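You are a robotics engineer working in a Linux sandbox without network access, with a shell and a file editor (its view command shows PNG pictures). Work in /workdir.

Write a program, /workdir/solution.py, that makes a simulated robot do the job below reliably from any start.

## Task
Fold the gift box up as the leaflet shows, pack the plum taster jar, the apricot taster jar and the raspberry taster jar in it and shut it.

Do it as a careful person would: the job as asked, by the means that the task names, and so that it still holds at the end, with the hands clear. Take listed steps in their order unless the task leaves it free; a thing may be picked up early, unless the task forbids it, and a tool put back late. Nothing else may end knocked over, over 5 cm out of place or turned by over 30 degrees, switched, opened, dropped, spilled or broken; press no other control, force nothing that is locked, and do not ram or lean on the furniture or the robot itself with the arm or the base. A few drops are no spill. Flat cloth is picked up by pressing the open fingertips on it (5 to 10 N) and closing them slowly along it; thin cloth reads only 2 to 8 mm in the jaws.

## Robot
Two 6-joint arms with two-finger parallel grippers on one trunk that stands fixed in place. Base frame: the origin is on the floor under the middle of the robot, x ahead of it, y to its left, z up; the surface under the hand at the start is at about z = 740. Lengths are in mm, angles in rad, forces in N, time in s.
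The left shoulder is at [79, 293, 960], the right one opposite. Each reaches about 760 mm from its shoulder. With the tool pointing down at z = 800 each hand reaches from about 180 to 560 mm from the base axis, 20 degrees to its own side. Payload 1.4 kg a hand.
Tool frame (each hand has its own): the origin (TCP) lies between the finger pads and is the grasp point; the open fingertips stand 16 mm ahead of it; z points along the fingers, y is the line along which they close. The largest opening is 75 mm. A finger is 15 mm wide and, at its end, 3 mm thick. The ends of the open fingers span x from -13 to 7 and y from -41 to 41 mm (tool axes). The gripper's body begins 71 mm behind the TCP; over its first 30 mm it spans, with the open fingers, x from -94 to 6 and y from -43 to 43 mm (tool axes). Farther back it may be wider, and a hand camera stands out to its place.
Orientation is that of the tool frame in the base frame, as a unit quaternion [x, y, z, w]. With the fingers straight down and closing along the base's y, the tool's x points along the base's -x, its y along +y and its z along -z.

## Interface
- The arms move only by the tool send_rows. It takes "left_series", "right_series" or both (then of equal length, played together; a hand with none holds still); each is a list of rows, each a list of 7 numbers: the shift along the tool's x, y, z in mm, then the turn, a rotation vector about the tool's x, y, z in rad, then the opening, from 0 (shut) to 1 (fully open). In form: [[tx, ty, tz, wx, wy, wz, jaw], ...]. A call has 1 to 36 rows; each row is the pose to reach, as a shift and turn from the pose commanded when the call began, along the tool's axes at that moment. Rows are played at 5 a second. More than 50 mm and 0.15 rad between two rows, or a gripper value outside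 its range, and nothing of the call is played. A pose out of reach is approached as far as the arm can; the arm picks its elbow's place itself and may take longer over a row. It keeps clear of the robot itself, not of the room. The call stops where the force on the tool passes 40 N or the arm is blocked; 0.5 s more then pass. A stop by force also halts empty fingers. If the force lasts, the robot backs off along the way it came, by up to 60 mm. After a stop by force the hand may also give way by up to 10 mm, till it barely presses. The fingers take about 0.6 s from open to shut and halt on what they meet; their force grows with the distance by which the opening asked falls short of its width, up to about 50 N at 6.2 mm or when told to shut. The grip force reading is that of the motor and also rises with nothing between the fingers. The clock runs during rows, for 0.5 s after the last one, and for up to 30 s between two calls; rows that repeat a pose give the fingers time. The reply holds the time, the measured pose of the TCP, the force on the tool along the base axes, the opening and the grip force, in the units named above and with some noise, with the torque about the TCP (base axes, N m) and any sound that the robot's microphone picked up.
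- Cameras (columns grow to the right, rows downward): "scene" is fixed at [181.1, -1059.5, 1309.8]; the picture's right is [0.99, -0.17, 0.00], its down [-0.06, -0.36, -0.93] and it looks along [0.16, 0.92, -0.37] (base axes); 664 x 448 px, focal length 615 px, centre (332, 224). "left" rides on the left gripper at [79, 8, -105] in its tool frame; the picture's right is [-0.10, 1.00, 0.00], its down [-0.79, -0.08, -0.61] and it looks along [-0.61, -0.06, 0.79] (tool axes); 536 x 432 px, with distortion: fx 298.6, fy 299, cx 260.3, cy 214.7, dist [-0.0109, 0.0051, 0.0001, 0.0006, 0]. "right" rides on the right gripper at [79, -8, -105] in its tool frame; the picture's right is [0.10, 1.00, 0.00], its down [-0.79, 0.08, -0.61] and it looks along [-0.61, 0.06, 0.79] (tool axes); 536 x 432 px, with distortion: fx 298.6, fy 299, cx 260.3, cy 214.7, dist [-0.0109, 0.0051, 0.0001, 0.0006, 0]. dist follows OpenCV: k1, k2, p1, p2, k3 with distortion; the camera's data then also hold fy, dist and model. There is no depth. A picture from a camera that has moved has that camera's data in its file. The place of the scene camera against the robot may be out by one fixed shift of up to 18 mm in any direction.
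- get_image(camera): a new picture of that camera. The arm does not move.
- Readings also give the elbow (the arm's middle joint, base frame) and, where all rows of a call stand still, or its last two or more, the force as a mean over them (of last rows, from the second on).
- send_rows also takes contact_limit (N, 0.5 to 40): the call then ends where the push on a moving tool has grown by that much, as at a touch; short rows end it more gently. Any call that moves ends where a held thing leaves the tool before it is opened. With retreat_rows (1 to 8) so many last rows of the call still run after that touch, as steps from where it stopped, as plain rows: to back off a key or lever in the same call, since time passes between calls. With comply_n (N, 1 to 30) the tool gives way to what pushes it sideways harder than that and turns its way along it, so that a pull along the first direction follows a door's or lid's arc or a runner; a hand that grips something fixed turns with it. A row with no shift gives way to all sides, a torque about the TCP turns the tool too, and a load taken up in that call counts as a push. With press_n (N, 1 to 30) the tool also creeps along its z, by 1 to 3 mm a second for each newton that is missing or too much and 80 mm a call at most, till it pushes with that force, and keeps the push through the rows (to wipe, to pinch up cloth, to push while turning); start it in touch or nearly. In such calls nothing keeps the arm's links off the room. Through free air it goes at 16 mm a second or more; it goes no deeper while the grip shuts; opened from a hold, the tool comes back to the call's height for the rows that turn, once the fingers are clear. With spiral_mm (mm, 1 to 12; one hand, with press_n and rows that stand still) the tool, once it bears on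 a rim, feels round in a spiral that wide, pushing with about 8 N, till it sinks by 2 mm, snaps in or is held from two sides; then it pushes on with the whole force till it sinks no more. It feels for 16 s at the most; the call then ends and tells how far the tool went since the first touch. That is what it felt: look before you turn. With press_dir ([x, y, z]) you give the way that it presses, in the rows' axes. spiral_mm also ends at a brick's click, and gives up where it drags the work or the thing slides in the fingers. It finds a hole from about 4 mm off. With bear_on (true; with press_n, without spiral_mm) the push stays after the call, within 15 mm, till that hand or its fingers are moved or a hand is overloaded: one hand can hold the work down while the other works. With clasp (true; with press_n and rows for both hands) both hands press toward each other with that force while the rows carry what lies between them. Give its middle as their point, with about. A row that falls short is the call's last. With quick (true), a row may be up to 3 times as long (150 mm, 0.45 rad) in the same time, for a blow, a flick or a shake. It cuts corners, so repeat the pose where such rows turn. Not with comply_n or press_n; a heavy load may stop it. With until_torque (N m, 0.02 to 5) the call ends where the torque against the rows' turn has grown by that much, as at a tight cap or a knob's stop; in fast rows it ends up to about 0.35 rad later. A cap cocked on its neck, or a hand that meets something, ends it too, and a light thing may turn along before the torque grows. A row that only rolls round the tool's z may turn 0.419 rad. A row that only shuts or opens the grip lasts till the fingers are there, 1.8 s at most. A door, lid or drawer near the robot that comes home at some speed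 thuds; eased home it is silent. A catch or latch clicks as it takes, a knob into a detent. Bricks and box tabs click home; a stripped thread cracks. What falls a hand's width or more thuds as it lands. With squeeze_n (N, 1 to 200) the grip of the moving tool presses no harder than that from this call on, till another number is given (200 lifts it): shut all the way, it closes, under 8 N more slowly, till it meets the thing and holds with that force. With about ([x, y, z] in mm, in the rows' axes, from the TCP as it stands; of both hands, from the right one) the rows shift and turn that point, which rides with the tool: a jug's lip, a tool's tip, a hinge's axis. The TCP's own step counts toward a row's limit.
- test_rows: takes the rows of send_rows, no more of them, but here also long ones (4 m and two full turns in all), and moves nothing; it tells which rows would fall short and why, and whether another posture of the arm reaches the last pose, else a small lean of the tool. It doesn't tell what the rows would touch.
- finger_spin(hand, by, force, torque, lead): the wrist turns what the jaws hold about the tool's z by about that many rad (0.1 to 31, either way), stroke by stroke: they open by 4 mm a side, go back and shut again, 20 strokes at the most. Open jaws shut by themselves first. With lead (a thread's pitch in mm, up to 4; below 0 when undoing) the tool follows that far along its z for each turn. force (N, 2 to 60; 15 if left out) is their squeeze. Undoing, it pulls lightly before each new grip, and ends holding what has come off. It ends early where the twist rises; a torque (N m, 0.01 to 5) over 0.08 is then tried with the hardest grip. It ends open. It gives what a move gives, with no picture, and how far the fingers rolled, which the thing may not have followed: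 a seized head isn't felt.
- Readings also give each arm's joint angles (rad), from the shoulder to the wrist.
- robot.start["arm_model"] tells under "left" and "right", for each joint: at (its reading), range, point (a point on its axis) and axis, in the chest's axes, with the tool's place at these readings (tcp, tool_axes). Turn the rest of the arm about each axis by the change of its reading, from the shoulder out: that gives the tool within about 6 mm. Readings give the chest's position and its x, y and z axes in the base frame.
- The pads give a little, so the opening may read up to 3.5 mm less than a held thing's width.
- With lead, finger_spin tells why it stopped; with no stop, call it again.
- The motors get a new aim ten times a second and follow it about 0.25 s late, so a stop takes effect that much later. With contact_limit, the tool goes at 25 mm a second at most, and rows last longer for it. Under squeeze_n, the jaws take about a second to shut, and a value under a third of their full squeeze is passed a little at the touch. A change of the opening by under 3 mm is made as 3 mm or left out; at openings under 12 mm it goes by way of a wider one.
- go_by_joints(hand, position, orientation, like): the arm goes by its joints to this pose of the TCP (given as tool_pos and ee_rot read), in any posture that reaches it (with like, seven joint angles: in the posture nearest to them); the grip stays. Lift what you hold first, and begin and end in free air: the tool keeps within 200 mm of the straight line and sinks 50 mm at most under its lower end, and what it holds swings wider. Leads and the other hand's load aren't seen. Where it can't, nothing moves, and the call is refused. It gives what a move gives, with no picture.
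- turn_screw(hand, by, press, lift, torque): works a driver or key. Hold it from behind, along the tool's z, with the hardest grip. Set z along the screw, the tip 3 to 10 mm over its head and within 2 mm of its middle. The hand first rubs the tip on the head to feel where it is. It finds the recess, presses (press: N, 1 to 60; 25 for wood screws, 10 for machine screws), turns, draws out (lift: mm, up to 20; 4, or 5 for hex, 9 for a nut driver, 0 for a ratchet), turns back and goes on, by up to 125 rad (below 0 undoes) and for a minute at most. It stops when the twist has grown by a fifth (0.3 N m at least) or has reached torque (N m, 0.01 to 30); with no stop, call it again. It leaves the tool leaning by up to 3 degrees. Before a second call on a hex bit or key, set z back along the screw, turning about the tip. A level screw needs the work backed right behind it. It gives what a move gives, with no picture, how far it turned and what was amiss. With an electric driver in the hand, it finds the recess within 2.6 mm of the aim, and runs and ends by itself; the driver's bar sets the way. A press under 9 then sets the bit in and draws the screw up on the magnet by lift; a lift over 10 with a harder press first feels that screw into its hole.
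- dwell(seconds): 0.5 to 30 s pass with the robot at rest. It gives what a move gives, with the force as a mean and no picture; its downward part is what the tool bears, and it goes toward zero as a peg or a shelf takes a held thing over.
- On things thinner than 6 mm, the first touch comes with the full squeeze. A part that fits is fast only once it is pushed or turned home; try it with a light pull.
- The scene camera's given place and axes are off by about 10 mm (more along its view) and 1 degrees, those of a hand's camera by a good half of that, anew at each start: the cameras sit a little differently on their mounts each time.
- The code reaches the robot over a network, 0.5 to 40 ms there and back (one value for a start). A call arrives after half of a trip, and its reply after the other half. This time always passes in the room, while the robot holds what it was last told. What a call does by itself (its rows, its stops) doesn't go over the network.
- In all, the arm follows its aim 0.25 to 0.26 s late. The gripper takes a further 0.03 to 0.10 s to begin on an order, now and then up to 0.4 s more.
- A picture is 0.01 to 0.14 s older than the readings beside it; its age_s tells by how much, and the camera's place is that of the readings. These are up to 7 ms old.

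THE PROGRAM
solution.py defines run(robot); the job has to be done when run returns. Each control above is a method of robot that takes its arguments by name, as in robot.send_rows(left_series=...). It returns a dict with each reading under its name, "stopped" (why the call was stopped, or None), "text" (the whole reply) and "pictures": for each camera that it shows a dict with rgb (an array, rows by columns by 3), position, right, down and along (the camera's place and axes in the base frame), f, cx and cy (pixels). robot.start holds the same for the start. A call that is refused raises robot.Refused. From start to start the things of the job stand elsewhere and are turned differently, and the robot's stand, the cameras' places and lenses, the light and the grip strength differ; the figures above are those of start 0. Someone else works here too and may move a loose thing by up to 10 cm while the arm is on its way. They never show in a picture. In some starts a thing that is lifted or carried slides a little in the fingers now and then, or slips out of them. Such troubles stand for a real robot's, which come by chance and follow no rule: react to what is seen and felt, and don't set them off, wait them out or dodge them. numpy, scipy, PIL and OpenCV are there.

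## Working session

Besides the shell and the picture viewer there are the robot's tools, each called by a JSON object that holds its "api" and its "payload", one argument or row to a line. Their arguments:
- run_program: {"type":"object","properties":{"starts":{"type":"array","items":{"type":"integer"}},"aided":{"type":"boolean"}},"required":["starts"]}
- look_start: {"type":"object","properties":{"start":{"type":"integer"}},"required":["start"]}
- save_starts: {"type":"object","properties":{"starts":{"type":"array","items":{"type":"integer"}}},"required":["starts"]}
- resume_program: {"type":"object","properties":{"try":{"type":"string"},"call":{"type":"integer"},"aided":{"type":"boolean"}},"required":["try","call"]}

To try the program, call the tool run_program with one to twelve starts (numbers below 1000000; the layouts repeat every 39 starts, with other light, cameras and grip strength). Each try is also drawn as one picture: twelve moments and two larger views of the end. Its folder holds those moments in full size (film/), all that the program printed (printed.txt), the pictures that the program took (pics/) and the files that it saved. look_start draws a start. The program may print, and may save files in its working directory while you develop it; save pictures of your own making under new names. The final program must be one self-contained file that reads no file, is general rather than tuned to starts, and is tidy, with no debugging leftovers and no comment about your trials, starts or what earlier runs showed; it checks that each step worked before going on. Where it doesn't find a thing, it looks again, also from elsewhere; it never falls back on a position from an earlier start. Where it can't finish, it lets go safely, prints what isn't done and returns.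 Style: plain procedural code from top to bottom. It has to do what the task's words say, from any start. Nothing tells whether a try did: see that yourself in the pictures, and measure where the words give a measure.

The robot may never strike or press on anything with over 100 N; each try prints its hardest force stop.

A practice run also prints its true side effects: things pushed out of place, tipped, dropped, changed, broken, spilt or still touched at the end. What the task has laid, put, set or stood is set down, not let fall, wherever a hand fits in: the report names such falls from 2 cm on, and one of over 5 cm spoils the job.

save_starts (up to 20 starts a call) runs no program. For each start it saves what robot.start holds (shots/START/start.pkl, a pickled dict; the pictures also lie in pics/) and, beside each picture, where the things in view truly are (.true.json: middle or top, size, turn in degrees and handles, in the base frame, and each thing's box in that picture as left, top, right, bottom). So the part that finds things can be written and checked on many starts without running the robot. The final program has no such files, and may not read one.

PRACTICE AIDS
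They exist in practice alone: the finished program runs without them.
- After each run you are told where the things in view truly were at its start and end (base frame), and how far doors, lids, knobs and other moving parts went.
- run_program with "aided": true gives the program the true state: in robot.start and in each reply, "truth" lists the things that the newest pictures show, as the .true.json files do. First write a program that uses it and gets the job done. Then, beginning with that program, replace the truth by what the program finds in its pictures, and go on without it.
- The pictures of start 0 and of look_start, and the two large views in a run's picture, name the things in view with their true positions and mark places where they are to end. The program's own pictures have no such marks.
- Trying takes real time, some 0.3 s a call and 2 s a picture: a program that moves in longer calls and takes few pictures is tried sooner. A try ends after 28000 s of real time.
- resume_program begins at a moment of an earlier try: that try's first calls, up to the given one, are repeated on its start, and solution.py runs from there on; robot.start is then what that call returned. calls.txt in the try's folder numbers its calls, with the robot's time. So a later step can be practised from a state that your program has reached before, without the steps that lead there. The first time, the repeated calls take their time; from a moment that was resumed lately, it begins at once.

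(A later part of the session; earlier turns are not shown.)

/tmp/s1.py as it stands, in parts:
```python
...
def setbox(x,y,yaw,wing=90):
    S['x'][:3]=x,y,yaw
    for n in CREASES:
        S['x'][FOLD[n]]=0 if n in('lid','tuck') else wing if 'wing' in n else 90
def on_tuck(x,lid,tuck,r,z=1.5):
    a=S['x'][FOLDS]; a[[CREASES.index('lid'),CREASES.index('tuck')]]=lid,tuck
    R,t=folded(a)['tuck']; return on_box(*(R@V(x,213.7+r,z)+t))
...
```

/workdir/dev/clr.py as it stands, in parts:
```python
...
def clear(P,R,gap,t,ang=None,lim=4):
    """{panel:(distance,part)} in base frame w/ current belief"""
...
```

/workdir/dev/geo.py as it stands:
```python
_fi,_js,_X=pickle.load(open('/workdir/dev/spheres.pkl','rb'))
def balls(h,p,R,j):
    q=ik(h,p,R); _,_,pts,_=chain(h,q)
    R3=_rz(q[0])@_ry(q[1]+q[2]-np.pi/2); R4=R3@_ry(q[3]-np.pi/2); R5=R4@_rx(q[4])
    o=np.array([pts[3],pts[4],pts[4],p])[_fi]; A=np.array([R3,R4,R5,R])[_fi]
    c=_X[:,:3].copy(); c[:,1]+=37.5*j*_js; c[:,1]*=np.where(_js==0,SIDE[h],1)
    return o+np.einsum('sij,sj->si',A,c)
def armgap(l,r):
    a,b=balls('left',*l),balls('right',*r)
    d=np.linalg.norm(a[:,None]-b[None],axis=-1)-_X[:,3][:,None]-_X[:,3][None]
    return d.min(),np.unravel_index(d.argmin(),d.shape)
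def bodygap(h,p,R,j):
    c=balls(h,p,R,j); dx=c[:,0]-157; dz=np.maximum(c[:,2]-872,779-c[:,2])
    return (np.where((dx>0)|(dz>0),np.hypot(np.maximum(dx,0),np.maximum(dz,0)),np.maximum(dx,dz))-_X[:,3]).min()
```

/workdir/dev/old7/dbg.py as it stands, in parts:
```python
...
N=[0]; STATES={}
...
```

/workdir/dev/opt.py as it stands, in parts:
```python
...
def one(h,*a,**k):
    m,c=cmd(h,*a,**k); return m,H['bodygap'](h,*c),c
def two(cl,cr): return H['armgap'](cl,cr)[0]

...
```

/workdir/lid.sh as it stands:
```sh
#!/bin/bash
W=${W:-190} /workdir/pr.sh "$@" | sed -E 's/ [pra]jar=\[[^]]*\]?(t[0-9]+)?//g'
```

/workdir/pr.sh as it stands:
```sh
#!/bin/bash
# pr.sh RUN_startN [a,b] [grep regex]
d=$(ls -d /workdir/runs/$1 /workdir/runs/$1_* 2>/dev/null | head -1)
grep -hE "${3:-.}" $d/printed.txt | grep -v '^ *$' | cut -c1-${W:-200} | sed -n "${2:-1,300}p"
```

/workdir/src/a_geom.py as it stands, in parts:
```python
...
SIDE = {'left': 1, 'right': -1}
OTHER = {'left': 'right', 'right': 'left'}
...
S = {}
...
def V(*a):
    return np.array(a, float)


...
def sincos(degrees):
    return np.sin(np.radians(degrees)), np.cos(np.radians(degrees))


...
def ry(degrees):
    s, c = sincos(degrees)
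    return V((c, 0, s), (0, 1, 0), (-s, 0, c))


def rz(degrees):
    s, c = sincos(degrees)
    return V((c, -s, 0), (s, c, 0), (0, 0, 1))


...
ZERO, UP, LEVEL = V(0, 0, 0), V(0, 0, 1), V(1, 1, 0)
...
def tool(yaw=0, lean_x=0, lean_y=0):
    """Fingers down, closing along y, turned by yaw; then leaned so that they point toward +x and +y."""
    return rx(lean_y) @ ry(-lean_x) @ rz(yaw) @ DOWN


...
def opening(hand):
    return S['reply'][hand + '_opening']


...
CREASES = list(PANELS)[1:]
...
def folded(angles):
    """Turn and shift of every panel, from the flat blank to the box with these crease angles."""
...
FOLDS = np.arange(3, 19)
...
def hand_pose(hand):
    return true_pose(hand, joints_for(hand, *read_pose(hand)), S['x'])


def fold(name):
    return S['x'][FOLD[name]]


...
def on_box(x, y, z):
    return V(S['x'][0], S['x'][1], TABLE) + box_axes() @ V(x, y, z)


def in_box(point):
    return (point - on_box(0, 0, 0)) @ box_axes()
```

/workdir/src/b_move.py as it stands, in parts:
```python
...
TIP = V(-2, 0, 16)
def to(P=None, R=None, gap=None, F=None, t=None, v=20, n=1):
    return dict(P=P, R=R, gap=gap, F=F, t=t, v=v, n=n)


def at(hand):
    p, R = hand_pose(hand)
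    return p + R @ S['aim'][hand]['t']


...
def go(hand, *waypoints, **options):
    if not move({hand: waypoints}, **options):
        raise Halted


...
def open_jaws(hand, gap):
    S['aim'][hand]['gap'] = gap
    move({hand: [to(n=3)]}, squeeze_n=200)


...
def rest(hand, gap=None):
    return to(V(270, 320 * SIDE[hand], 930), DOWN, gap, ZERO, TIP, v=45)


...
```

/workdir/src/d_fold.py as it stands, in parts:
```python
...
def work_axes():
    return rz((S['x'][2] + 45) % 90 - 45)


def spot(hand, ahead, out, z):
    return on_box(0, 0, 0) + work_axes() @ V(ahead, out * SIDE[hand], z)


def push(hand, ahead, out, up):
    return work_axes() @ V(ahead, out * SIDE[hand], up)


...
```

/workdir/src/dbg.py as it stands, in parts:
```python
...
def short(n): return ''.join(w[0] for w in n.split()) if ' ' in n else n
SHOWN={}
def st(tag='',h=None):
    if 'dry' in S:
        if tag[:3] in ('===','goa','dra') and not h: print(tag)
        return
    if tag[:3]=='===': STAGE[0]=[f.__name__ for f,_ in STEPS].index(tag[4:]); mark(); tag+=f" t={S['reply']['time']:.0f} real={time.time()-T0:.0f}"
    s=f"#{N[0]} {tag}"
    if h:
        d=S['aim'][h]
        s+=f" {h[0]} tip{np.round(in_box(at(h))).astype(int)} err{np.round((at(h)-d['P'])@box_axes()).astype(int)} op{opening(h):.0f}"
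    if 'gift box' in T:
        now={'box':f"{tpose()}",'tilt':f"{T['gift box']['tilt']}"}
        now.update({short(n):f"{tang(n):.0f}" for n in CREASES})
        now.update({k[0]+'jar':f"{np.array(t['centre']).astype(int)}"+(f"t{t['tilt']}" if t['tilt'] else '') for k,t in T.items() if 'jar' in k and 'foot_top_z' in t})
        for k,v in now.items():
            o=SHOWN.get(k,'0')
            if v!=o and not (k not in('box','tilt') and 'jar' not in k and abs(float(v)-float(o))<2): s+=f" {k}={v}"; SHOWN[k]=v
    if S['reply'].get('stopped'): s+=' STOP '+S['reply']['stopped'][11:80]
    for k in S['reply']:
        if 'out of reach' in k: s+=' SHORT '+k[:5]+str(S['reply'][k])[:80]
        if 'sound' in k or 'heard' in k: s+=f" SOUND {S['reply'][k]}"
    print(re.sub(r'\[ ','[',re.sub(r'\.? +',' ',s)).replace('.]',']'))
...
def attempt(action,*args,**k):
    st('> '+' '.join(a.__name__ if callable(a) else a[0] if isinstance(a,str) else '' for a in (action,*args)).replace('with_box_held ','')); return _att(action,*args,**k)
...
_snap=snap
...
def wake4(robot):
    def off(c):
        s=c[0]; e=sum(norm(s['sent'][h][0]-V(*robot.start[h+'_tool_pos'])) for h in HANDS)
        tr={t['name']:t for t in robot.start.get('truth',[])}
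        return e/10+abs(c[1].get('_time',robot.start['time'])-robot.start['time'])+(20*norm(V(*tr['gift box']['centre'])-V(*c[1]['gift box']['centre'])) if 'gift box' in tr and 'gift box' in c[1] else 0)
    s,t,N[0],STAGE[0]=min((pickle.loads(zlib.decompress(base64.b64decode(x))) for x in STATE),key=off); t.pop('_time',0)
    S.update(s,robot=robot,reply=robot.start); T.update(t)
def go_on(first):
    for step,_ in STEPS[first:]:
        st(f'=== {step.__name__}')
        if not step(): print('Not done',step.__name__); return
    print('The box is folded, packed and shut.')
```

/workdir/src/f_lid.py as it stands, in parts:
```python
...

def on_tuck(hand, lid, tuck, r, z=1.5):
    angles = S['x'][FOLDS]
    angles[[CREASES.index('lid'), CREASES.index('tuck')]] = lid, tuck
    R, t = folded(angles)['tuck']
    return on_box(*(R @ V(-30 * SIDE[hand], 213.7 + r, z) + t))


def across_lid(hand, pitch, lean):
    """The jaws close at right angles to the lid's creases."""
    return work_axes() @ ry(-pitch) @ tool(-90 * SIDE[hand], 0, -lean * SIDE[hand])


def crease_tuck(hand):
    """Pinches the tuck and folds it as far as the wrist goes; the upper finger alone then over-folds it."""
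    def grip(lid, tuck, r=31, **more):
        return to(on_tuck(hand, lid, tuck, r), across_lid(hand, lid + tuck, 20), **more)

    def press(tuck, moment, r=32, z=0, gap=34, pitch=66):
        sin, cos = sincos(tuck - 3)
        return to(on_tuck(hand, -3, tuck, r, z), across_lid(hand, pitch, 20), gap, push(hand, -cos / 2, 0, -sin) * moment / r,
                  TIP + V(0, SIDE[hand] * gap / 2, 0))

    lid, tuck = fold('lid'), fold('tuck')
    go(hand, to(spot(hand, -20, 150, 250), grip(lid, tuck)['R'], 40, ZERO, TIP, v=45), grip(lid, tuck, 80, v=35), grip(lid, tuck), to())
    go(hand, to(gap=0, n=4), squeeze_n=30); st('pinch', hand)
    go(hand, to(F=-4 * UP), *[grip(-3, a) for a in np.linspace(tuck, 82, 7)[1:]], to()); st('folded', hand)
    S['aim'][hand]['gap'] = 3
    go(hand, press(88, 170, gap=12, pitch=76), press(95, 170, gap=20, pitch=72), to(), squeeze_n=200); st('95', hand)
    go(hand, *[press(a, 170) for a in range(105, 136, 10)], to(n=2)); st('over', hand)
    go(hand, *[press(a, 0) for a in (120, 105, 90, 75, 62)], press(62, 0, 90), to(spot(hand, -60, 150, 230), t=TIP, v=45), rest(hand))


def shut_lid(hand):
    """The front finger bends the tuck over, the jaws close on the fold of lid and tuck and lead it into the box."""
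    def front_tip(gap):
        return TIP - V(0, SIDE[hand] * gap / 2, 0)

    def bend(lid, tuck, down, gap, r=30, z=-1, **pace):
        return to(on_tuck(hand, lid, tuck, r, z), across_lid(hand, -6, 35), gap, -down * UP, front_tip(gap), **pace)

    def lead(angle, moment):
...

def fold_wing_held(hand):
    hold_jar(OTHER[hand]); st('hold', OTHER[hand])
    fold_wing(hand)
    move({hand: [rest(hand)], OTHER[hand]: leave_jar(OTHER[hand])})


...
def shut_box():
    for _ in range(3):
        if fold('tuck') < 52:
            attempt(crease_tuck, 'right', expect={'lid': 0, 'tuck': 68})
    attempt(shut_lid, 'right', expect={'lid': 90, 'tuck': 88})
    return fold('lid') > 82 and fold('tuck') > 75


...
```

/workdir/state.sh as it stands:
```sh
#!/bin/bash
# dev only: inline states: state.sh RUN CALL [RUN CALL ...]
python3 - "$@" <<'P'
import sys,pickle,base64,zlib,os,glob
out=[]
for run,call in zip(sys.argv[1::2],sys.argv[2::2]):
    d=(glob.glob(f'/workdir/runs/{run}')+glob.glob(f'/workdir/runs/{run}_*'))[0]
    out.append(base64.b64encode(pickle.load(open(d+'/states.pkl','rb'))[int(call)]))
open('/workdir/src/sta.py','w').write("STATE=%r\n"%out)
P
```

```bash
cd /workdir; ./lid.sh 064_start4
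```

```text
#366 === shut_box t=728 real=2 box=[439 -27 -88] front=90 back=89 tuck=13 lfe=90 lbe=90 lw=90 lo=90 lt=94 li=86 rfe=89 rbe=90 rw=90 ro=90 rt=93 ri=87 rjar
#366 > crease_tuck r
#368 pinch r tip[31 53 187] err[1 1 -5] op2 box=[441 -28 -87] tuck=16
#369 folded r tip[30 33 165] err[0 -2 -3] op2 box=[441 -27 -87] tuck=79
#370 95 r tip[30 34 166] err[0 1 3] op21
#371 over r tip[30 49 167] err[0 10 25] op34 box=[442 -27 -87] tilt=3 lid=-3
#376 seen 832 de[-0.4 2.4 -0.3] tuck+75 GROSS | tilt=0 lid=2 tuck=43
#377 > shut_lid r
#378 on 0.3 r tip[28 26 170] err[-2 0 20] op49 back=91 lid=6 tuck=62
#379 105 0.8 r tip[29 3 158] err[-1 -12 4] op49 lid=18 tuck=70
#380 closed 1.4 r tip[29 1 155] err[-1 -14 2] op30 lid=20 tuck=74
#381 v 2.1 r tip[30 -9 147] err[0 -25 3] op30 lid=26 tuck=76
#382 34 48 r96 m200 0.0 r tip[30 -17 121] err[0 -19 -11] op29 lid=52 tuck=58
#383 60 65 r96 m78 0.1 r tip[29 -33 97] err[-1 -8 -6] op29 box=[448 -27 -85] lid=72 tuck=54
#384 72 75 r95 m60 0.1 r tip[29 -38 80] err[-1 -5 -5] op29 box=[451 -26 -84] lid=83
#385 opened 0.0 r tip[34 -23 68] err[4 -8 -10] op55 box=[452 -26 -84] tuck=43
#386 shut r tip[33 -26 59] err[3 -6 2] op55 box=[453 -26 -84] lid=87 tuck=26
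#391 seen 931 de[0.8 3.6 -0.4] | box=[453 -25 -84] lid=51 tuck=39
Not done shut_box
#392 end real=81
```

```bash
cd /workdir; ls runs/064_start4/pics | head -40; ls runs/064_start4/film; sed -n '366,380p' runs/064_start4/calls.txt | cut -c1-220; cat mont.py
```

```text
424_scene.json
424_scene.png
425_left.json
425_left.png
426_right.json
426_right.png
439_scene.json
439_scene.png
440_left.json
440_left.png
441_right.json
441_right.png
00_725s.png
01_725s.png
02_751s.png
03_751s.png
04_751s.png
05_751s.png
06_783s.png
07_783s.png
08_783s.png
09_783s.png
10_786s.png
11_786s.png
366 727.9 s send_rows
367 733.0 s send_rows
368 735.5 s send_rows
369 738.9 s send_rows
370 740.0 s send_rows
371 741.8 s send_rows
372 748.3 s send_rows
373 751.0 s send_rows
374 751.1 s get_image
375 751.1 s get_image
376 751.1 s get_image
377 754.1 s send_rows
378 760.0 s send_rows
379 761.4 s send_rows
380 763.1 s send_rows
"""montage of a run's pics: mont.py RUN name[:x0,y0,x1,y1] ... (name = suffix match or index)"""
import sys,glob,cv2,numpy as np
d=glob.glob(f'/workdir/runs/{sys.argv[1]}_*')[0]; ims=[]; H=int(sys.argv[2])
for a in sys.argv[3:]:
    n,*c=a.split(':'); fs=sorted(glob.glob(d+'/pics/*.png')); f=fs[int(n)] if n.lstrip('-').isdigit() else glob.glob(d+'/'+n)[0]
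    im=cv2.imread(f)
    if c: x0,y0,x1,y1=map(int,c[0].split(',')); im=im[y0:y1,x0:x1]
    im=cv2.resize(im,None,fx=H/im.shape[0],fy=H/im.shape[0],interpolation=cv2.INTER_CUBIC)[:H]
    ims.append(np.clip(255*(im/255.)**.7,0,255).astype(np.uint8))
rows=[[]]
for im in ims:
    if sum(i.shape[1] for i in rows[-1])+im.shape[1]>1400: rows.append([])
    rows[-1].append(im)
rows=[np.hstack(r) for r in rows]; W=max(r.shape[1] for r in rows)
cv2.imwrite('/tmp/a.jpg',np.vstack([np.pad(r,((0,0),(0,W-r.shape[1]),(0,0))) for r in rows]))
```

```bash
cd /workdir; python3 - <<'E'
p='/workdir/src/dbg.py'; s=open(p).read()
s=s.replace("""    s=f"#{N[0]} {tag}"
""","""    if PEEK and h and tag[:4]!='   !':
        for c in PEEK: _snap(c)
    s=f"#{N[0]} {tag}"
""").replace("SHOWN={}\n","SHOWN={}; PEEK=[]\n")
open(p,'w').write(s)
E
cat > src/x14.py <<'E'
def side_cam():
    go('left', to(spot('left', -10, 190, 110), rz(-80) @ tool(0, 40), 75, ZERO, TIP, v=45), to()); PEEK[:]=['left']
def job(robot):
    wake4(robot); side_cam(); crease_tuck('right'); st('done','right')
E
./mk2 dbg sta x14
```

```text
(no output)
```

{"api": "resume_program", "payload": {
  "try": "059_start4",
  "call": 366,
  "aided": true
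}}

```text
start 4: the program ran to its end; ended at 752 s after 12 calls; force stops 0; side effects: none; picture: runs/065_start4/film.png
truly, at the start (base frame, mm): gift box middle [390.0, -98.0, 741.0], turned -77.0 degrees; plum taster jar middle [454.0, 348.0, 758.0], turned 112.0 degrees; gift box inside top [394.0, -97.0, 743.0], turned -77.0 degrees; apricot taster jar middle [548.0, 247.0, 758.0], turned 110.0 degrees; raspberry taster jar middle [674.0, -299.0, 758.0], turned 85.0 degrees; gift box front wall middle [311.0, -117.0, 741.0], turned to 0.0 degrees (shut 90.0, open 0.0); gift box right front ear middle [339.0, -232.0, 741.0], turned to -0.0 degrees (shut 90.0, open 0.0); gift box left front ear middle [284.0, -1.0, 741.0], turned to -0.0 degrees (shut 90.0, open 0.0); gift box right outer wall middle [419.0, -221.0, 741.0], turned to -0.0 degrees (shut 90.0, open 0.0); gift box left inner wall middle [347.0, 84.0, 741.0], turned to 0.0 degrees (shut 90.0, open 0.0); gift box left outer wall middle [361.0, 24.0, 741.0], turned to -0.0 degrees (shut 90.0, open 0.0); gift box back wall middle [469.0, -80.0, 741.0], turned to -0.0 degrees (shut 90.0, open 0.0); gift box left wall top middle [354.0, 54.0, 741.0], turned to 0.0 degrees (shut 90.0, open 0.0); gift box right wall top middle [426.0, -251.0, 741.0], turned to 0.0 degrees (shut 90.0, open 0.0); gift box right back ear middle [495.0, -195.0, 741.0], turned to 0.0 degrees (shut 90.0, open 0.0); gift box right inner wall middle [433.0, -280.0, 741.0], turned to 0.0 degrees (shut 90.0, open 0.0)
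truly, at the end (base frame, mm): gift box middle [442.0, -27.0, 741.0], turned -87.0 degrees; plum taster jar middle [455.0, -28.0, 761.0], turned 108.0 degrees; apricot taster jar middle [415.0, 8.0, 761.0], turned 125.0 degrees; raspberry taster jar middle [414.0, -64.0, 761.0], turned 83.0 degrees; gift box left lid wing middle [470.0, 62.0, 849.0], turned to 90.2 degrees (shut 90.0, open 0.0); gift box left wall top middle [437.0, 69.0, 796.0], turned to 93.5 degrees (shut 90.0, open 0.0); gift box left outer wall middle [437.0, 72.0, 769.0], turned to 89.5 degrees (shut 90.0, open 0.0); gift box left inner wall middle [437.0, 65.0, 769.0], turned to 85.7 degrees (shut 90.0, open 0.0); gift box lid middle [494.0, -24.0, 849.0], turned to 1.6 degrees (shut 90.0, open 0.0); gift box tuck flap middle [473.0, -25.0, 915.0], turned to 54.0 degrees (shut 90.0, open 0.0); gift box front wall middle [387.0, -29.0, 769.0], turned to 89.5 degrees (shut 90.0, open 0.0); gift box back wall middle [496.0, -24.0, 769.0], turned to 89.8 degrees (shut 90.0, open 0.0); gift box right lid wing middle [479.0, -112.0, 849.0], turned to 90.2 degrees (shut 90.0, open 0.0); gift box right wall top middle [446.0, -122.0, 796.0], turned to 92.6 degrees (shut 90.0, open 0.0); gift box right front ear middle [416.0, -123.0, 768.0], turned to 89.5 degrees (shut 90.0, open 0.0); gift box right inner wall middle [446.0, -118.0, 769.0], turned to 86.6 degrees (shut 90.0, open 0.0)
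truly, parts that move: gift box front wall turns from 90 (shut) to 0 (open) degrees: 0 at the start, 0 to 89.5 on the way, 89.5 at the end; gift box right front ear turns from 90 (shut) to 0 (open) degrees: -0 at the start, -0 to 89.5 on the way, 89.5 at the end; gift box left front ear turns from 90 (shut) to 0 (open) degrees: -0 at the start, -0 to -0 on the way, -0 at the end; gift box right outer wall turns from 90 (shut) to 0 (open) degrees: -0 at the start, -0 to 89.5 on the way, 89.5 at the end; gift box left inner wall turns from 90 (shut) to 0 (open) degrees: 0 at the start, 0 to 85.7 on the way, 85.7 at the end; gift box left outer wall turns from 90 (shut) to 0 (open) degrees: -0 at the start, -0 to 89.5 on the way, 89.5 at the end; gift box back wall turns from 90 (shut) to 0 (open) degrees: -0 at the start, -0 to 89.8 on the way, 89.8 at the end; gift box left wall top turns from 90 (shut) to 0 (open) degrees: 0 at the start, 0 to 93.5 on the way, 93.5 at the end
```

```bash
cd /workdir; ./lid.sh 065_start4; python3 mont.py 065 430 0 1 2 3
```

```text
#370 pinch r tip[32 51 190] err[2 -1 -1] op2 box=[440 -28 -87] front=90 back=89 tuck=16 lfe=90 lbe=90 lw=90 lo=90 lt=94 li=86 rfe=89 rbe=90 rw=90 ro=90 rt=93 ri=87
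#372 folded r tip[31 33 165] err[1 -2 -2] op2 box=[441 -27 -87] lid=-2 tuck=82
#374 95 r tip[32 34 165] err[2 1 3] op21 tuck=84
#376 over r tip[31 46 157] err[1 7 15] op34 tilt=4 tuck=106
#378 done r tip[292 -177 189] err[0 0 -1] op34 box=[442 -27 -87] tilt=0 lid=2 tuck=54
#378 end real=35
```

View /tmp/a.jpg

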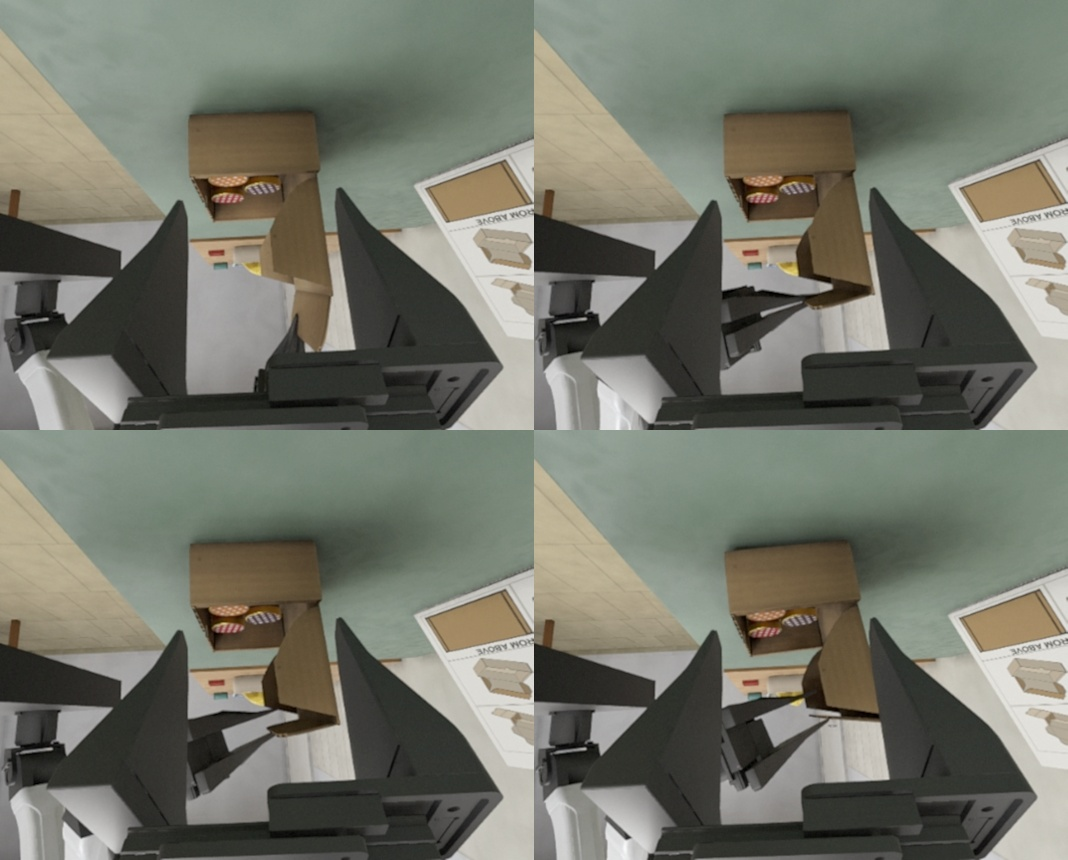

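```bash
cd /workdir
cat > /tmp/s4.py <<'E'
exec(open('/tmp/s1.py').read().split('for wing in')[0])
def across(hand,pitch,lean): return work_axes() @ ry(-pitch) @ tool(-90*SIDE[hand],0,-lean*SIDE[hand])
for pin,vh in (('left','right'),('right','left')):
 for l1,x1,l2,x2 in [(20,30,35,30),(20,55,35,40),(35,55,35,30),(35,55,45,40),(45,55,45,40)]:
  print(pin,l1,x1,l2,x2,end=': ')
  for bx in ((412,-15,-90),(448,-30,-86)):
    setbox(*bx,90)
    P=on_tuck(-SIDE[pin]*x1,0,82,31); R=across(pin,82,l1); m1,b1,c1=one(pin,P,R,-4*UP,TIP,3)
    HAND[0]=pin; o=clear(P,R,3,TIP,dict(lid=0,tuck=82),lim=4); o.pop('tuck',0)
    t=TIP-V(0,SIDE[vh]*21,0); P2=on_tuck(-SIDE[vh]*x2,0,82,30,0); R2=across(vh,-6,l2); m2,b2,c2=one(vh,P2,R2,-5*UP,t,42)
    cs={pin:c1,vh:c2}
    print(f"m{m1:.2f} b{b1:.0f} m{m2:.2f} b{b2:.0f} gap{two(cs['left'],cs['right']):.0f}",txt(o),end=' | ')
  print()
E
python3 /tmp/s4.py; grep -n "def armgap" -A14 dev/geo.py
```

```text
left 20 30 35 30: m0.23 b32 m0.44 b253 gap55  | m0.34 b53 m0.17 b249 gap55  | 
left 20 55 35 40: m0.17 b31 m0.44 b253 gap85  | m0.28 b50 m0.17 b252 gap84  | 
left 35 55 35 30: m0.03 b30 m0.44 b253 gap89  | m0.14 b49 m0.17 b249 gap89  | 
left 35 55 45 40: m0.03 b30 m0.59 b248 gap104  | m0.14 b49 m0.31 b264 gap104  | 
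left 45 55 45 40: m-0.02 b34 m0.59 b248 gap109  | m0.08 b53 m0.31 b264 gap109  | 
right 20 30 35 30: m0.16 b30 m0.44 b252 gap66  | m0.16 b51 m0.25 b248 gap69  | 
right 20 55 35 40: m0.09 b29 m0.44 b252 gap89  | m0.12 b50 m0.30 b253 gap91  | 
right 35 55 35 30: m-0.03 b28 m0.44 b252 gap95  | m0.05 b55 m0.25 b248 gap95  | 
right 35 55 45 40: m-0.03 b28 m0.63 b247 gap109  | m0.05 b55 m0.58 b269 gap109  | 
right 45 55 45 40: m-0.08 b32 m0.63 b247 gap116  | m0.04 b65 m0.58 b269 gap114  | 
8:def armgap(l,r):
9-    a,b=balls('left',*l),balls('right',*r)
10-    d=np.linalg.norm(a[:,None]-b[None],axis=-1)-_X[:,3][:,None]-_X[:,3][None]
11-    return d.min(),np.unravel_index(d.argmin(),d.shape)
12-def bodygap(h,p,R,j):
13-    c=balls(h,p,R,j); dx=c[:,0]-157; dz=np.maximum(c[:,2]-872,779-c[:,2])
14-    return (np.where((dx>0)|(dz>0),np.hypot(np.maximum(dx,0),np.maximum(dz,0)),np.maximum(dx,dz))-_X[:,3]).min()
```

```bash
cd /workdir; python3 - <<'E'
p='/workdir/src/f_lid.py'; s=open(p).read()
a=s.index('def on_tuck'); b=s.index('def fold_wing_held')
s=s[:a]+'''def on_tuck(hand, lid, tuck, r, z=1.5):
    angles = S['x'][FOLDS]
    angles[[CREASES.index('lid'), CREASES.index('tuck')]] = lid, tuck
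    R, t = folded(angles)['tuck']
    return on_box(*(R @ V(-38 * SIDE[hand], 213.7 + r, z) + t))


def across_lid(hand, pitch, lean):
    """The jaws close at right angles to the lid's creases."""
    return work_axes() @ ry(-pitch) @ tool(-90 * SIDE[hand], 0, -lean * SIDE[hand])


def front_tip(hand, gap):
    return TIP - V(0, SIDE[hand] * gap / 2, 0)


def pinch_tuck(hand):
    """Takes the tuck by its faces and folds it as far as the wrist goes."""
    def grip(lid, tuck, r=22, **pace):
        return to(on_tuck(hand, lid, tuck, r), across_lid(hand, lid + tuck, 20), **pace)

    lid, tuck = fold('lid'), fold('tuck')
    go(hand, to(spot(hand, -20, 150, 250), grip(lid, tuck)['R'], 40, ZERO, TIP, v=45), grip(lid, tuck, 80, v=35), grip(lid, tuck), to())
    go(hand, to(gap=0, n=4), squeeze_n=30); st('pinch', hand)
    go(hand, to(F=-4 * UP), *[grip(lid + (3 - lid) * u, tuck + (80 - tuck) * u) for u in np.linspace(0, 1, 7)[1:]], to()); st('folded', hand)


def take_fold(hand):
    """The front finger takes the tuck over from the other hand and bends it on; the jaws close on the fold."""
    def bend(lid, tuck, down, gap, z=-1, **pace):
        return to(on_tuck(hand, lid, tuck, 30, z), across_lid(hand, -6, 38), gap, -down * UP, front_tip(hand, gap), **pace)

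    def tell(tag): st(f"{tag} {S['reply'][hand + '_finger_force']}", hand)
    other = OTHER[hand]
    go(hand, to(spot(hand, 20, 170, 240), across_lid(hand, 0, 38), 46, ZERO, TIP, v=45), bend(3, 80, 0, 46, -40, v=35), bend(3, 80, 0, 46, -8),
       bend(3, 82, 0, 46), bend(3, 86, 5, 46), to()); tell('on')
    open_jaws(other, 24)
    go(other, to(S['aim'][other]['P'] - 45 * S['aim'][other]['R'][:, 2], F=ZERO), to(spot(other, -60, 170, 200), v=45), rest(other)); tell('alone')
    if PEEK0: side_cam()
    go(hand, bend(4, 102, 5.5, 46, n=3), to()); tell('105')
    go(hand, bend(5, 104, 5.5, 29, n=5), to()); tell('closed')
    go(hand, bend(6, 120, 6, 29, n=3), to()); tell('v')


def lead_in(hand):
    """Swings the lid down by its fold till the tuck's end is behind the front wall, and presses it shut."""
    back_tip = front_tip(hand, -29)

    def reached():
        p, R = hand_pose(hand)
        y, z = in_box(p + R @ back_tip)[1:] - V(54, 56.5)
        return np.hypot(y, z), np.degrees(np.arctan2(-y, z))

    def tell(tag): st(f"{tag} {S['reply'][hand + '_finger_force']}", hand)

    (radius, angle), moment = reached(), 200
    for _ in range(14):
        goal = min(angle + 12, 72)
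        (sin, cos), (s, c) = sincos(goal), sincos(goal + 11)
        down = min(5, moment / radius / s)
        go(hand, to(spot(hand, 54 - radius * sin, 38, 56.5 + radius * cos), across_lid(hand, max(-6, goal - 21), 38),
                    F=push(hand, (down * s - moment / radius) / c, 0, -down), t=back_tip, v=5), to())
        now, angle = reached(); tell(f'{goal:.0f} {angle:.0f} r{now:.0f} m{moment:.0f}')
        if angle > 68:
            break
        moment = np.clip(moment + 8 * (goal - angle - 2), 60, 420)
    go(hand, to(spot(hand, -15, 38, 78), across_lid(hand, 15, 38), 55, -3 * UP, front_tip(hand, -55), n=4)); tell('opened')
    go(hand, to(spot(hand, -20, 38, 57), v=5), to(F=-10 * UP), to(n=3)); st('shut', hand)
    go(hand, to(F=ZERO), to(spot(hand, -30, 40, 130)), rest(hand))


def shut_lid(hand):
    pinch_tuck(OTHER[hand])
    take_fold(hand)
    lead_in(hand)


'''+s[b:]
s=s.replace("""    for _ in range(3):
        if fold('tuck') < 52:
            attempt(crease_tuck, 'right', expect={'lid': 0, 'tuck': 68})
""","")
open(p,'w').write(s)
p='/workdir/src/dbg.py'; s=open(p).read()
s=s.replace("PEEK=[]\n","PEEK=[]; PEEK0=[]\ndef side_cam():\n    go('left', to(spot('left', -10, 190, 110), rz(-80) @ tool(0, 30), 75, ZERO, TIP, v=45), to()); PEEK[:]=['left']\n")
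open(p,'w').write(s)
E
cat > src/x14.py <<'E'
def job(robot):
    wake4(robot); PEEK0.append(1); go_on(STAGE[0])
E
./mk2 dbg sta x14
```

```text
(no output)
```

{"api": "resume_program", "payload": {
  "try": "059_start4",
  "call": 366,
  "aided": true
}}

```text
start 4: the program ran to its end; ended at 785 s after 33 calls; force stops 0; side effects: none; picture: runs/066_start4/film.png
truly, at the start (base frame, mm): gift box middle [390.0, -98.0, 741.0], turned -77.0 degrees; plum taster jar middle [454.0, 348.0, 758.0], turned 112.0 degrees; gift box inside top [394.0, -97.0, 743.0], turned -77.0 degrees; apricot taster jar middle [548.0, 247.0, 758.0], turned 110.0 degrees; raspberry taster jar middle [674.0, -299.0, 758.0], turned 85.0 degrees; gift box front wall middle [311.0, -117.0, 741.0], turned to 0.0 degrees (shut 90.0, open 0.0); gift box right front ear middle [339.0, -232.0, 741.0], turned to -0.0 degrees (shut 90.0, open 0.0); gift box left front ear middle [284.0, -1.0, 741.0], turned to -0.0 degrees (shut 90.0, open 0.0); gift box right outer wall middle [419.0, -221.0, 741.0], turned to -0.0 degrees (shut 90.0, open 0.0); gift box left inner wall middle [347.0, 84.0, 741.0], turned to 0.0 degrees (shut 90.0, open 0.0); gift box left outer wall middle [361.0, 24.0, 741.0], turned to -0.0 degrees (shut 90.0, open 0.0); gift box back wall middle [469.0, -80.0, 741.0], turned to -0.0 degrees (shut 90.0, open 0.0); gift box left wall top middle [354.0, 54.0, 741.0], turned to 0.0 degrees (shut 90.0, open 0.0); gift box right wall top middle [426.0, -251.0, 741.0], turned to 0.0 degrees (shut 90.0, open 0.0); gift box right back ear middle [495.0, -195.0, 741.0], turned to 0.0 degrees (shut 90.0, open 0.0); gift box right inner wall middle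 [433.0, -280.0, 741.0], turned to 0.0 degrees (shut 90.0, open 0.0)
truly, at the end (base frame, mm): gift box middle [443.0, -27.0, 741.0], turned -88.0 degrees; gift box right wall top middle [446.0, -123.0, 796.0], turned to 92.6 degrees (shut 90.0, open 0.0); gift box right outer wall middle [446.0, -126.0, 769.0], turned to 89.5 degrees (shut 90.0, open 0.0); gift box right inner wall middle [446.0, -119.0, 769.0], turned to 86.7 degrees (shut 90.0, open 0.0); gift box right lid wing middle [446.0, -114.0, 774.0], turned to 90.1 degrees (shut 90.0, open 0.0); gift box left wall top middle [440.0, 68.0, 796.0], turned to 93.5 degrees (shut 90.0, open 0.0); gift box left outer wall middle [440.0, 71.0, 769.0], turned to 89.5 degrees (shut 90.0, open 0.0); gift box left inner wall middle [440.0, 64.0, 769.0], turned to 85.7 degrees (shut 90.0, open 0.0); gift box left lid wing middle [441.0, 59.0, 774.0], turned to 90.2 degrees (shut 90.0, open 0.0); gift box front wall middle [389.0, -29.0, 769.0], turned to 89.2 degrees (shut 90.0, open 0.0); gift box tuck flap middle [392.0, -29.0, 768.0], turned to 88.1 degrees (shut 90.0, open 0.0); gift box lid middle [444.0, -27.0, 794.0], turned to 91.4 degrees (shut 90.0, open 0.0); gift box back wall middle [497.0, -26.0, 769.0], turned to 91.2 degrees (shut 90.0, open 0.0)
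truly, parts that move: gift box front wall turns from 90 (shut) to 0 (open) degrees: 0 at the start, 0 to 89.5 on the way, 89.2 at the end; gift box right front ear turns from 90 (shut) to 0 (open) degrees: -0 at the start, -0 to 89.5 on the way, 89.5 at the end; gift box left front ear turns from 90 (shut) to 0 (open) degrees: -0 at the start, -0 to -0 on the way, -0 at the end; gift box right outer wall turns from 90 (shut) to 0 (open) degrees: -0 at the start, -0 to 89.5 on the way, 89.5 at the end; gift box left inner wall turns from 90 (shut) to 0 (open) degrees: 0 at the start, 0 to 85.7 on the way, 85.7 at the end; gift box left outer wall turns from 90 (shut) to 0 (open) degrees: -0 at the start, -0 to 89.5 on the way, 89.5 at the end; gift box back wall turns from 90 (shut) to 0 (open) degrees: -0 at the start, -0 to 91.4 on the way, 91.2 at the end; gift box left wall top turns from 90 (shut) to 0 (open) degrees: 0 at the start, 0 to 93.5 on the way, 93.5 at the end
```

```bash
cd /workdir; ./lid.sh 066_start4
```

```text
#366 === shut_box t=728 real=2 box=[439 -27 -88] front=90 back=89 tuck=13 lfe=90 lbe=90 lw=90 lo=90 lt=94 li=86 rfe=89 rbe=90 rw=90 ro=90 rt=93 ri=87 rjar
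#366 > shut_lid r
#368 pinch l tip[-42 54 178] err[-4 0 -4] op2 box=[440 -26 -89] tuck=16
#369 folded l tip[-40 31 163] err[-2 -1 -1] op2 box=[442 -28 -89] lid=5 tuck=78
#370 on 0.4 r tip[38 24 169] err[0 0 4] op46
#372 alone 0.8 r tip[39 20 168] err[1 -4 3] op46 box=[442 -28 -88] lid=8 tuck=74
#375 105 1.0 r tip[39 11 157] err[1 -12 1] op46 back=91 lid=13 tuck=92
#377 closed 0.7 r tip[39 10 154] err[1 -11 -1] op29 tuck=101
#379 v 1.6 r tip[39 9 148] err[1 -14 1] op29 lid=15 tuck=112
#381 23 28 r86 m200 3.3 r tip[39 14 133] err[1 -6 -5] op29 lid=29
#383 40 43 r88 m145 3.0 r tip[38 -6 121] err[0 -3 -3] op29 lid=44 tuck=109
#385 55 57 r89 m105 2.8 r tip[37 -21 105] err[-1 -3 -2] op29 lid=59 tuck=107
#389 69 70 r91 m71 0.9 r tip[38 -32 87] err[0 -3 0] op29 box=[443 -27 -88] lid=71 tuck=102
#391 opened 0.6 r tip[40 -15 76] err[2 0 -2] op55 lid=77 tuck=100
#393 shut r tip[40 -20 55] err[2 0 -2] op55 lid=91 tuck=88
#398 seen 953 de[0.3 3.2 -0.7] lid-6 |
The box is folded, packed and shut.
#399 end real=93
```

```bash
cd /workdir; python3 - <<'E'
p='/workdir/src/f_lid.py'; s=open(p).read()
a=s.index('def pinch_tuck'); b=s.index('def shut_lid')
s=s[:a]+'''def pinch_tuck(hand):
    """Takes the tuck by its faces and folds it as far as the wrist goes."""
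    def grip(lid, tuck, r, **pace):
        return to(on_tuck(hand, lid, tuck, r), across_lid(hand, lid + tuck, 20), **pace)

    lid, tuck = fold('lid'), fold('tuck')
    go(hand, to(spot(hand, -20, 150, 250), across_lid(hand, lid + tuck, 20), 40, ZERO, TIP, v=45), grip(lid, tuck, 80, v=35), grip(lid, tuck, 24), to())
    go(hand, to(gap=0, n=4), squeeze_n=30); st('pinch', hand)
    if opening(hand) < .8:
        raise Halted
    r = 24 - (at(hand) - S['aim'][hand]['P']) @ across_lid(hand, lid + tuck, 0)[:, 2]
    go(hand, to(F=-4 * UP), *[grip(lid + (2 - lid) * u, tuck + (81 - tuck) * u, r) for u in np.linspace(0, 1, 7)[1:]], to()); st('folded', hand)


def take_fold(hand):
    """The front finger takes the tuck over from the other hand and bends it on; the jaws close on the fold."""
    def bend(tuck, force, gap, z=-1, **pace):
        return to(on_tuck(hand, 3, tuck, 32, z), across_lid(hand, -6, 38), gap, push(hand, .25, 0, -1) * force, front_tip(hand, gap), **pace)

    def tell(tag): st(f"{tag} {S['reply'][hand + '_finger_force']}", hand)
    other = OTHER[hand]
    go(hand, to(spot(hand, 20, 170, 240), across_lid(hand, 0, 38), 46, ZERO, TIP, v=45), bend(80, 0, 46, -40, v=35), bend(80, 0, 46, -8),
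       bend(82, 0, 46), bend(88, 5.5, 46), to()); tell('on')
    open_jaws(other, 24)
    go(other, to(S['aim'][other]['P'] - 45 * S['aim'][other]['R'][:, 2], F=ZERO), to(spot(other, -60, 170, 200), v=45), rest(other)); tell('alone')
    if PEEK0: side_cam()
    go(hand, bend(104, 6, 46, n=3), to()); tell('105')
    go(hand, bend(106, 6, 29, n=5), to()); tell('closed')
    go(hand, bend(124, 6.5, 29, n=3), to()); tell('v')


def lead_in(hand):
    """Swings the lid down by its fold till the tuck's end is behind the front wall, and presses it shut."""
    back_tip = front_tip(hand, -29)

    def reached():
        p, R = hand_pose(hand)
        y, z = in_box(p + R @ back_tip)[1:] - V(54, 56.5)
        return np.hypot(y, z), np.degrees(np.arctan2(-y, z))

    def tell(tag): st(f"{tag} {S['reply'][hand + '_finger_force']}", hand)

    angle, moment = reached()[1], 180
    for _ in range(14):
        goal = min(angle + 12, 72)
        sin, cos = sincos(goal)
        outward, onward = push(hand, -sin, 0, cos), push(hand, -cos, 0, -sin)
        go(hand, to(spot(hand, 54, 38, 56.5) + 79 * outward, across_lid(hand, max(-6, goal - 21), 38),
                    F=onward * moment / 79 - outward * np.interp(goal, (20, 65), (5.5, 2.5)), t=back_tip, v=5), to())
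        radius, angle = reached(); tell(f'{goal:.0f} {angle:.0f} r{radius:.0f} m{moment:.0f}')
        if angle < 55 and not 64 < radius < 90:
            raise Halted
        if angle > 68:
            break
        moment = np.clip(moment + 8 * (goal - angle - 2), 100, 400)
    go(hand, to(spot(hand, -15, 38, 78), across_lid(hand, 15, 38), 55, -3 * UP, front_tip(hand, -55), n=4)); tell('opened')
    go(hand, to(spot(hand, -20, 38, 57), v=5), to(F=-10 * UP), to(n=3)); st('shut', hand)
    go(hand, to(F=ZERO), to(spot(hand, -30, 40, 130)), rest(hand))


'''+s[b:]
s=s.replace("""    attempt(shut_lid, 'right', expect={'lid': 90, 'tuck': 88})
    return fold('lid') > 82 and fold('tuck') > 75""","""    for _ in range(3):
        attempt(shut_lid, 'right', expect={'lid': 90, 'tuck': 88})
        if fold('lid') > 76:
            return True
    return False""")
open(p,'w').write(s)
E
./mk2 dbg sta x14
```

```text
(no output)
```

{"api": "resume_program", "payload": {
  "try": "059_start4",
  "call": 366,
  "aided": true
}}

```text
start 4: the program ran to its end; ended at 785 s after 37 calls; force stops 0; side effects: none; picture: runs/067_start4/film.png
truly, at the start (base frame, mm): gift box middle [390.0, -98.0, 741.0], turned -77.0 degrees; plum taster jar middle [454.0, 348.0, 758.0], turned 112.0 degrees; gift box inside top [394.0, -97.0, 743.0], turned -77.0 degrees; apricot taster jar middle [548.0, 247.0, 758.0], turned 110.0 degrees; raspberry taster jar middle [674.0, -299.0, 758.0], turned 85.0 degrees; gift box front wall middle [311.0, -117.0, 741.0], turned to 0.0 degrees (shut 90.0, open 0.0); gift box right front ear middle [339.0, -232.0, 741.0], turned to -0.0 degrees (shut 90.0, open 0.0); gift box left front ear middle [284.0, -1.0, 741.0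], turned to -0.0 degrees (shut 90.0, open 0.0); gift box right outer wall middle [419.0, -221.0, 741.0], turned to -0.0 degrees (shut 90.0, open 0.0); gift box left inner wall middle [347.0, 84.0, 741.0], turned to 0.0 degrees (shut 90.0, open 0.0); gift box left outer wall middle [361.0, 24.0, 741.0], turned to -0.0 degrees (shut 90.0, open 0.0); gift box back wall middle [469.0, -80.0, 741.0], turned to -0.0 degrees (shut 90.0, open 0.0); gift box left wall top middle [354.0, 54.0, 741.0], turned to 0.0 degrees (shut 90.0, open 0.0); gift box right wall top middle [426.0, -251.0, 741.0], turned to 0.0 degrees (shut 90.0, open 0.0); gift box right back ear middle [495.0, -195.0, 741.0], turned to 0.0 degrees (shut 90.0, open 0.0); gift box right inner wall middle [433.0, -280.0, 741.0], turned to 0.0 degrees (shut 90.0, open 0.0)
truly, at the end (base frame, mm): gift box right wall top middle [438.0, -126.0, 796.0], turned to 92.5 degrees (shut 90.0, open 0.0); gift box right outer wall middle [438.0, -129.0, 769.0], turned to 89.5 degrees (shut 90.0, open 0.0); gift box right inner wall middle [438.0, -122.0, 769.0], turned to 86.7 degrees (shut 90.0, open 0.0); gift box right lid wing middle [438.0, -118.0, 774.0], turned to 90.1 degrees (shut 90.0, open 0.0); gift box left wall top middle [437.0, 65.0, 796.0], turned to 93.4 degrees (shut 90.0, open 0.0); gift box left outer wall middle [437.0, 68.0, 769.0], turned to 89.5 degrees (shut 90.0, open 0.0); gift box left inner wall middle [437.0, 61.0, 769.0], turned to 85.8 degrees (shut 90.0, open 0.0); gift box left lid wing middle [438.0, 56.0, 774.0], turned to 90.1 degrees (shut 90.0, open 0.0); gift box front wall middle [383.0, -31.0, 769.0], turned to 89.1 degrees (shut 90.0, open 0.0); gift box tuck flap middle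 [386.0, -31.0, 768.0], turned to 88.4 degrees (shut 90.0, open 0.0); gift box lid middle [438.0, -31.0, 794.0], turned to 91.1 degrees (shut 90.0, open 0.0); gift box back wall middle [491.0, -31.0, 769.0], turned to 91.4 degrees (shut 90.0, open 0.0)
truly, parts that move: gift box front wall turns from 90 (shut) to 0 (open) degrees: 0 at the start, 0 to 89.5 on the way, 89.1 at the end; gift box right front ear turns from 90 (shut) to 0 (open) degrees: -0 at the start, -0 to 89.5 on the way, 89.5 at the end; gift box left front ear turns from 90 (shut) to 0 (open) degrees: -0 at the start, -0 to -0 on the way, -0 at the end; gift box right outer wall turns from 90 (shut) to 0 (open) degrees: -0 at the start, -0 to 89.5 on the way, 89.5 at the end; gift box left inner wall turns from 90 (shut) to 0 (open) degrees: 0 at the start, 0 to 85.8 on the way, 85.8 at the end; gift box left outer wall turns from 90 (shut) to 0 (open) degrees: -0 at the start, -0 to 89.5 on the way, 89.5 at the end; gift box back wall turns from 90 (shut) to 0 (open) degrees: -0 at the start, -0 to 91.4 on the way, 91.4 at the end; gift box left wall top turns from 90 (shut) to 0 (open) degrees: 0 at the start, 0 to 93.5 on the way, 93.4 at the end
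```

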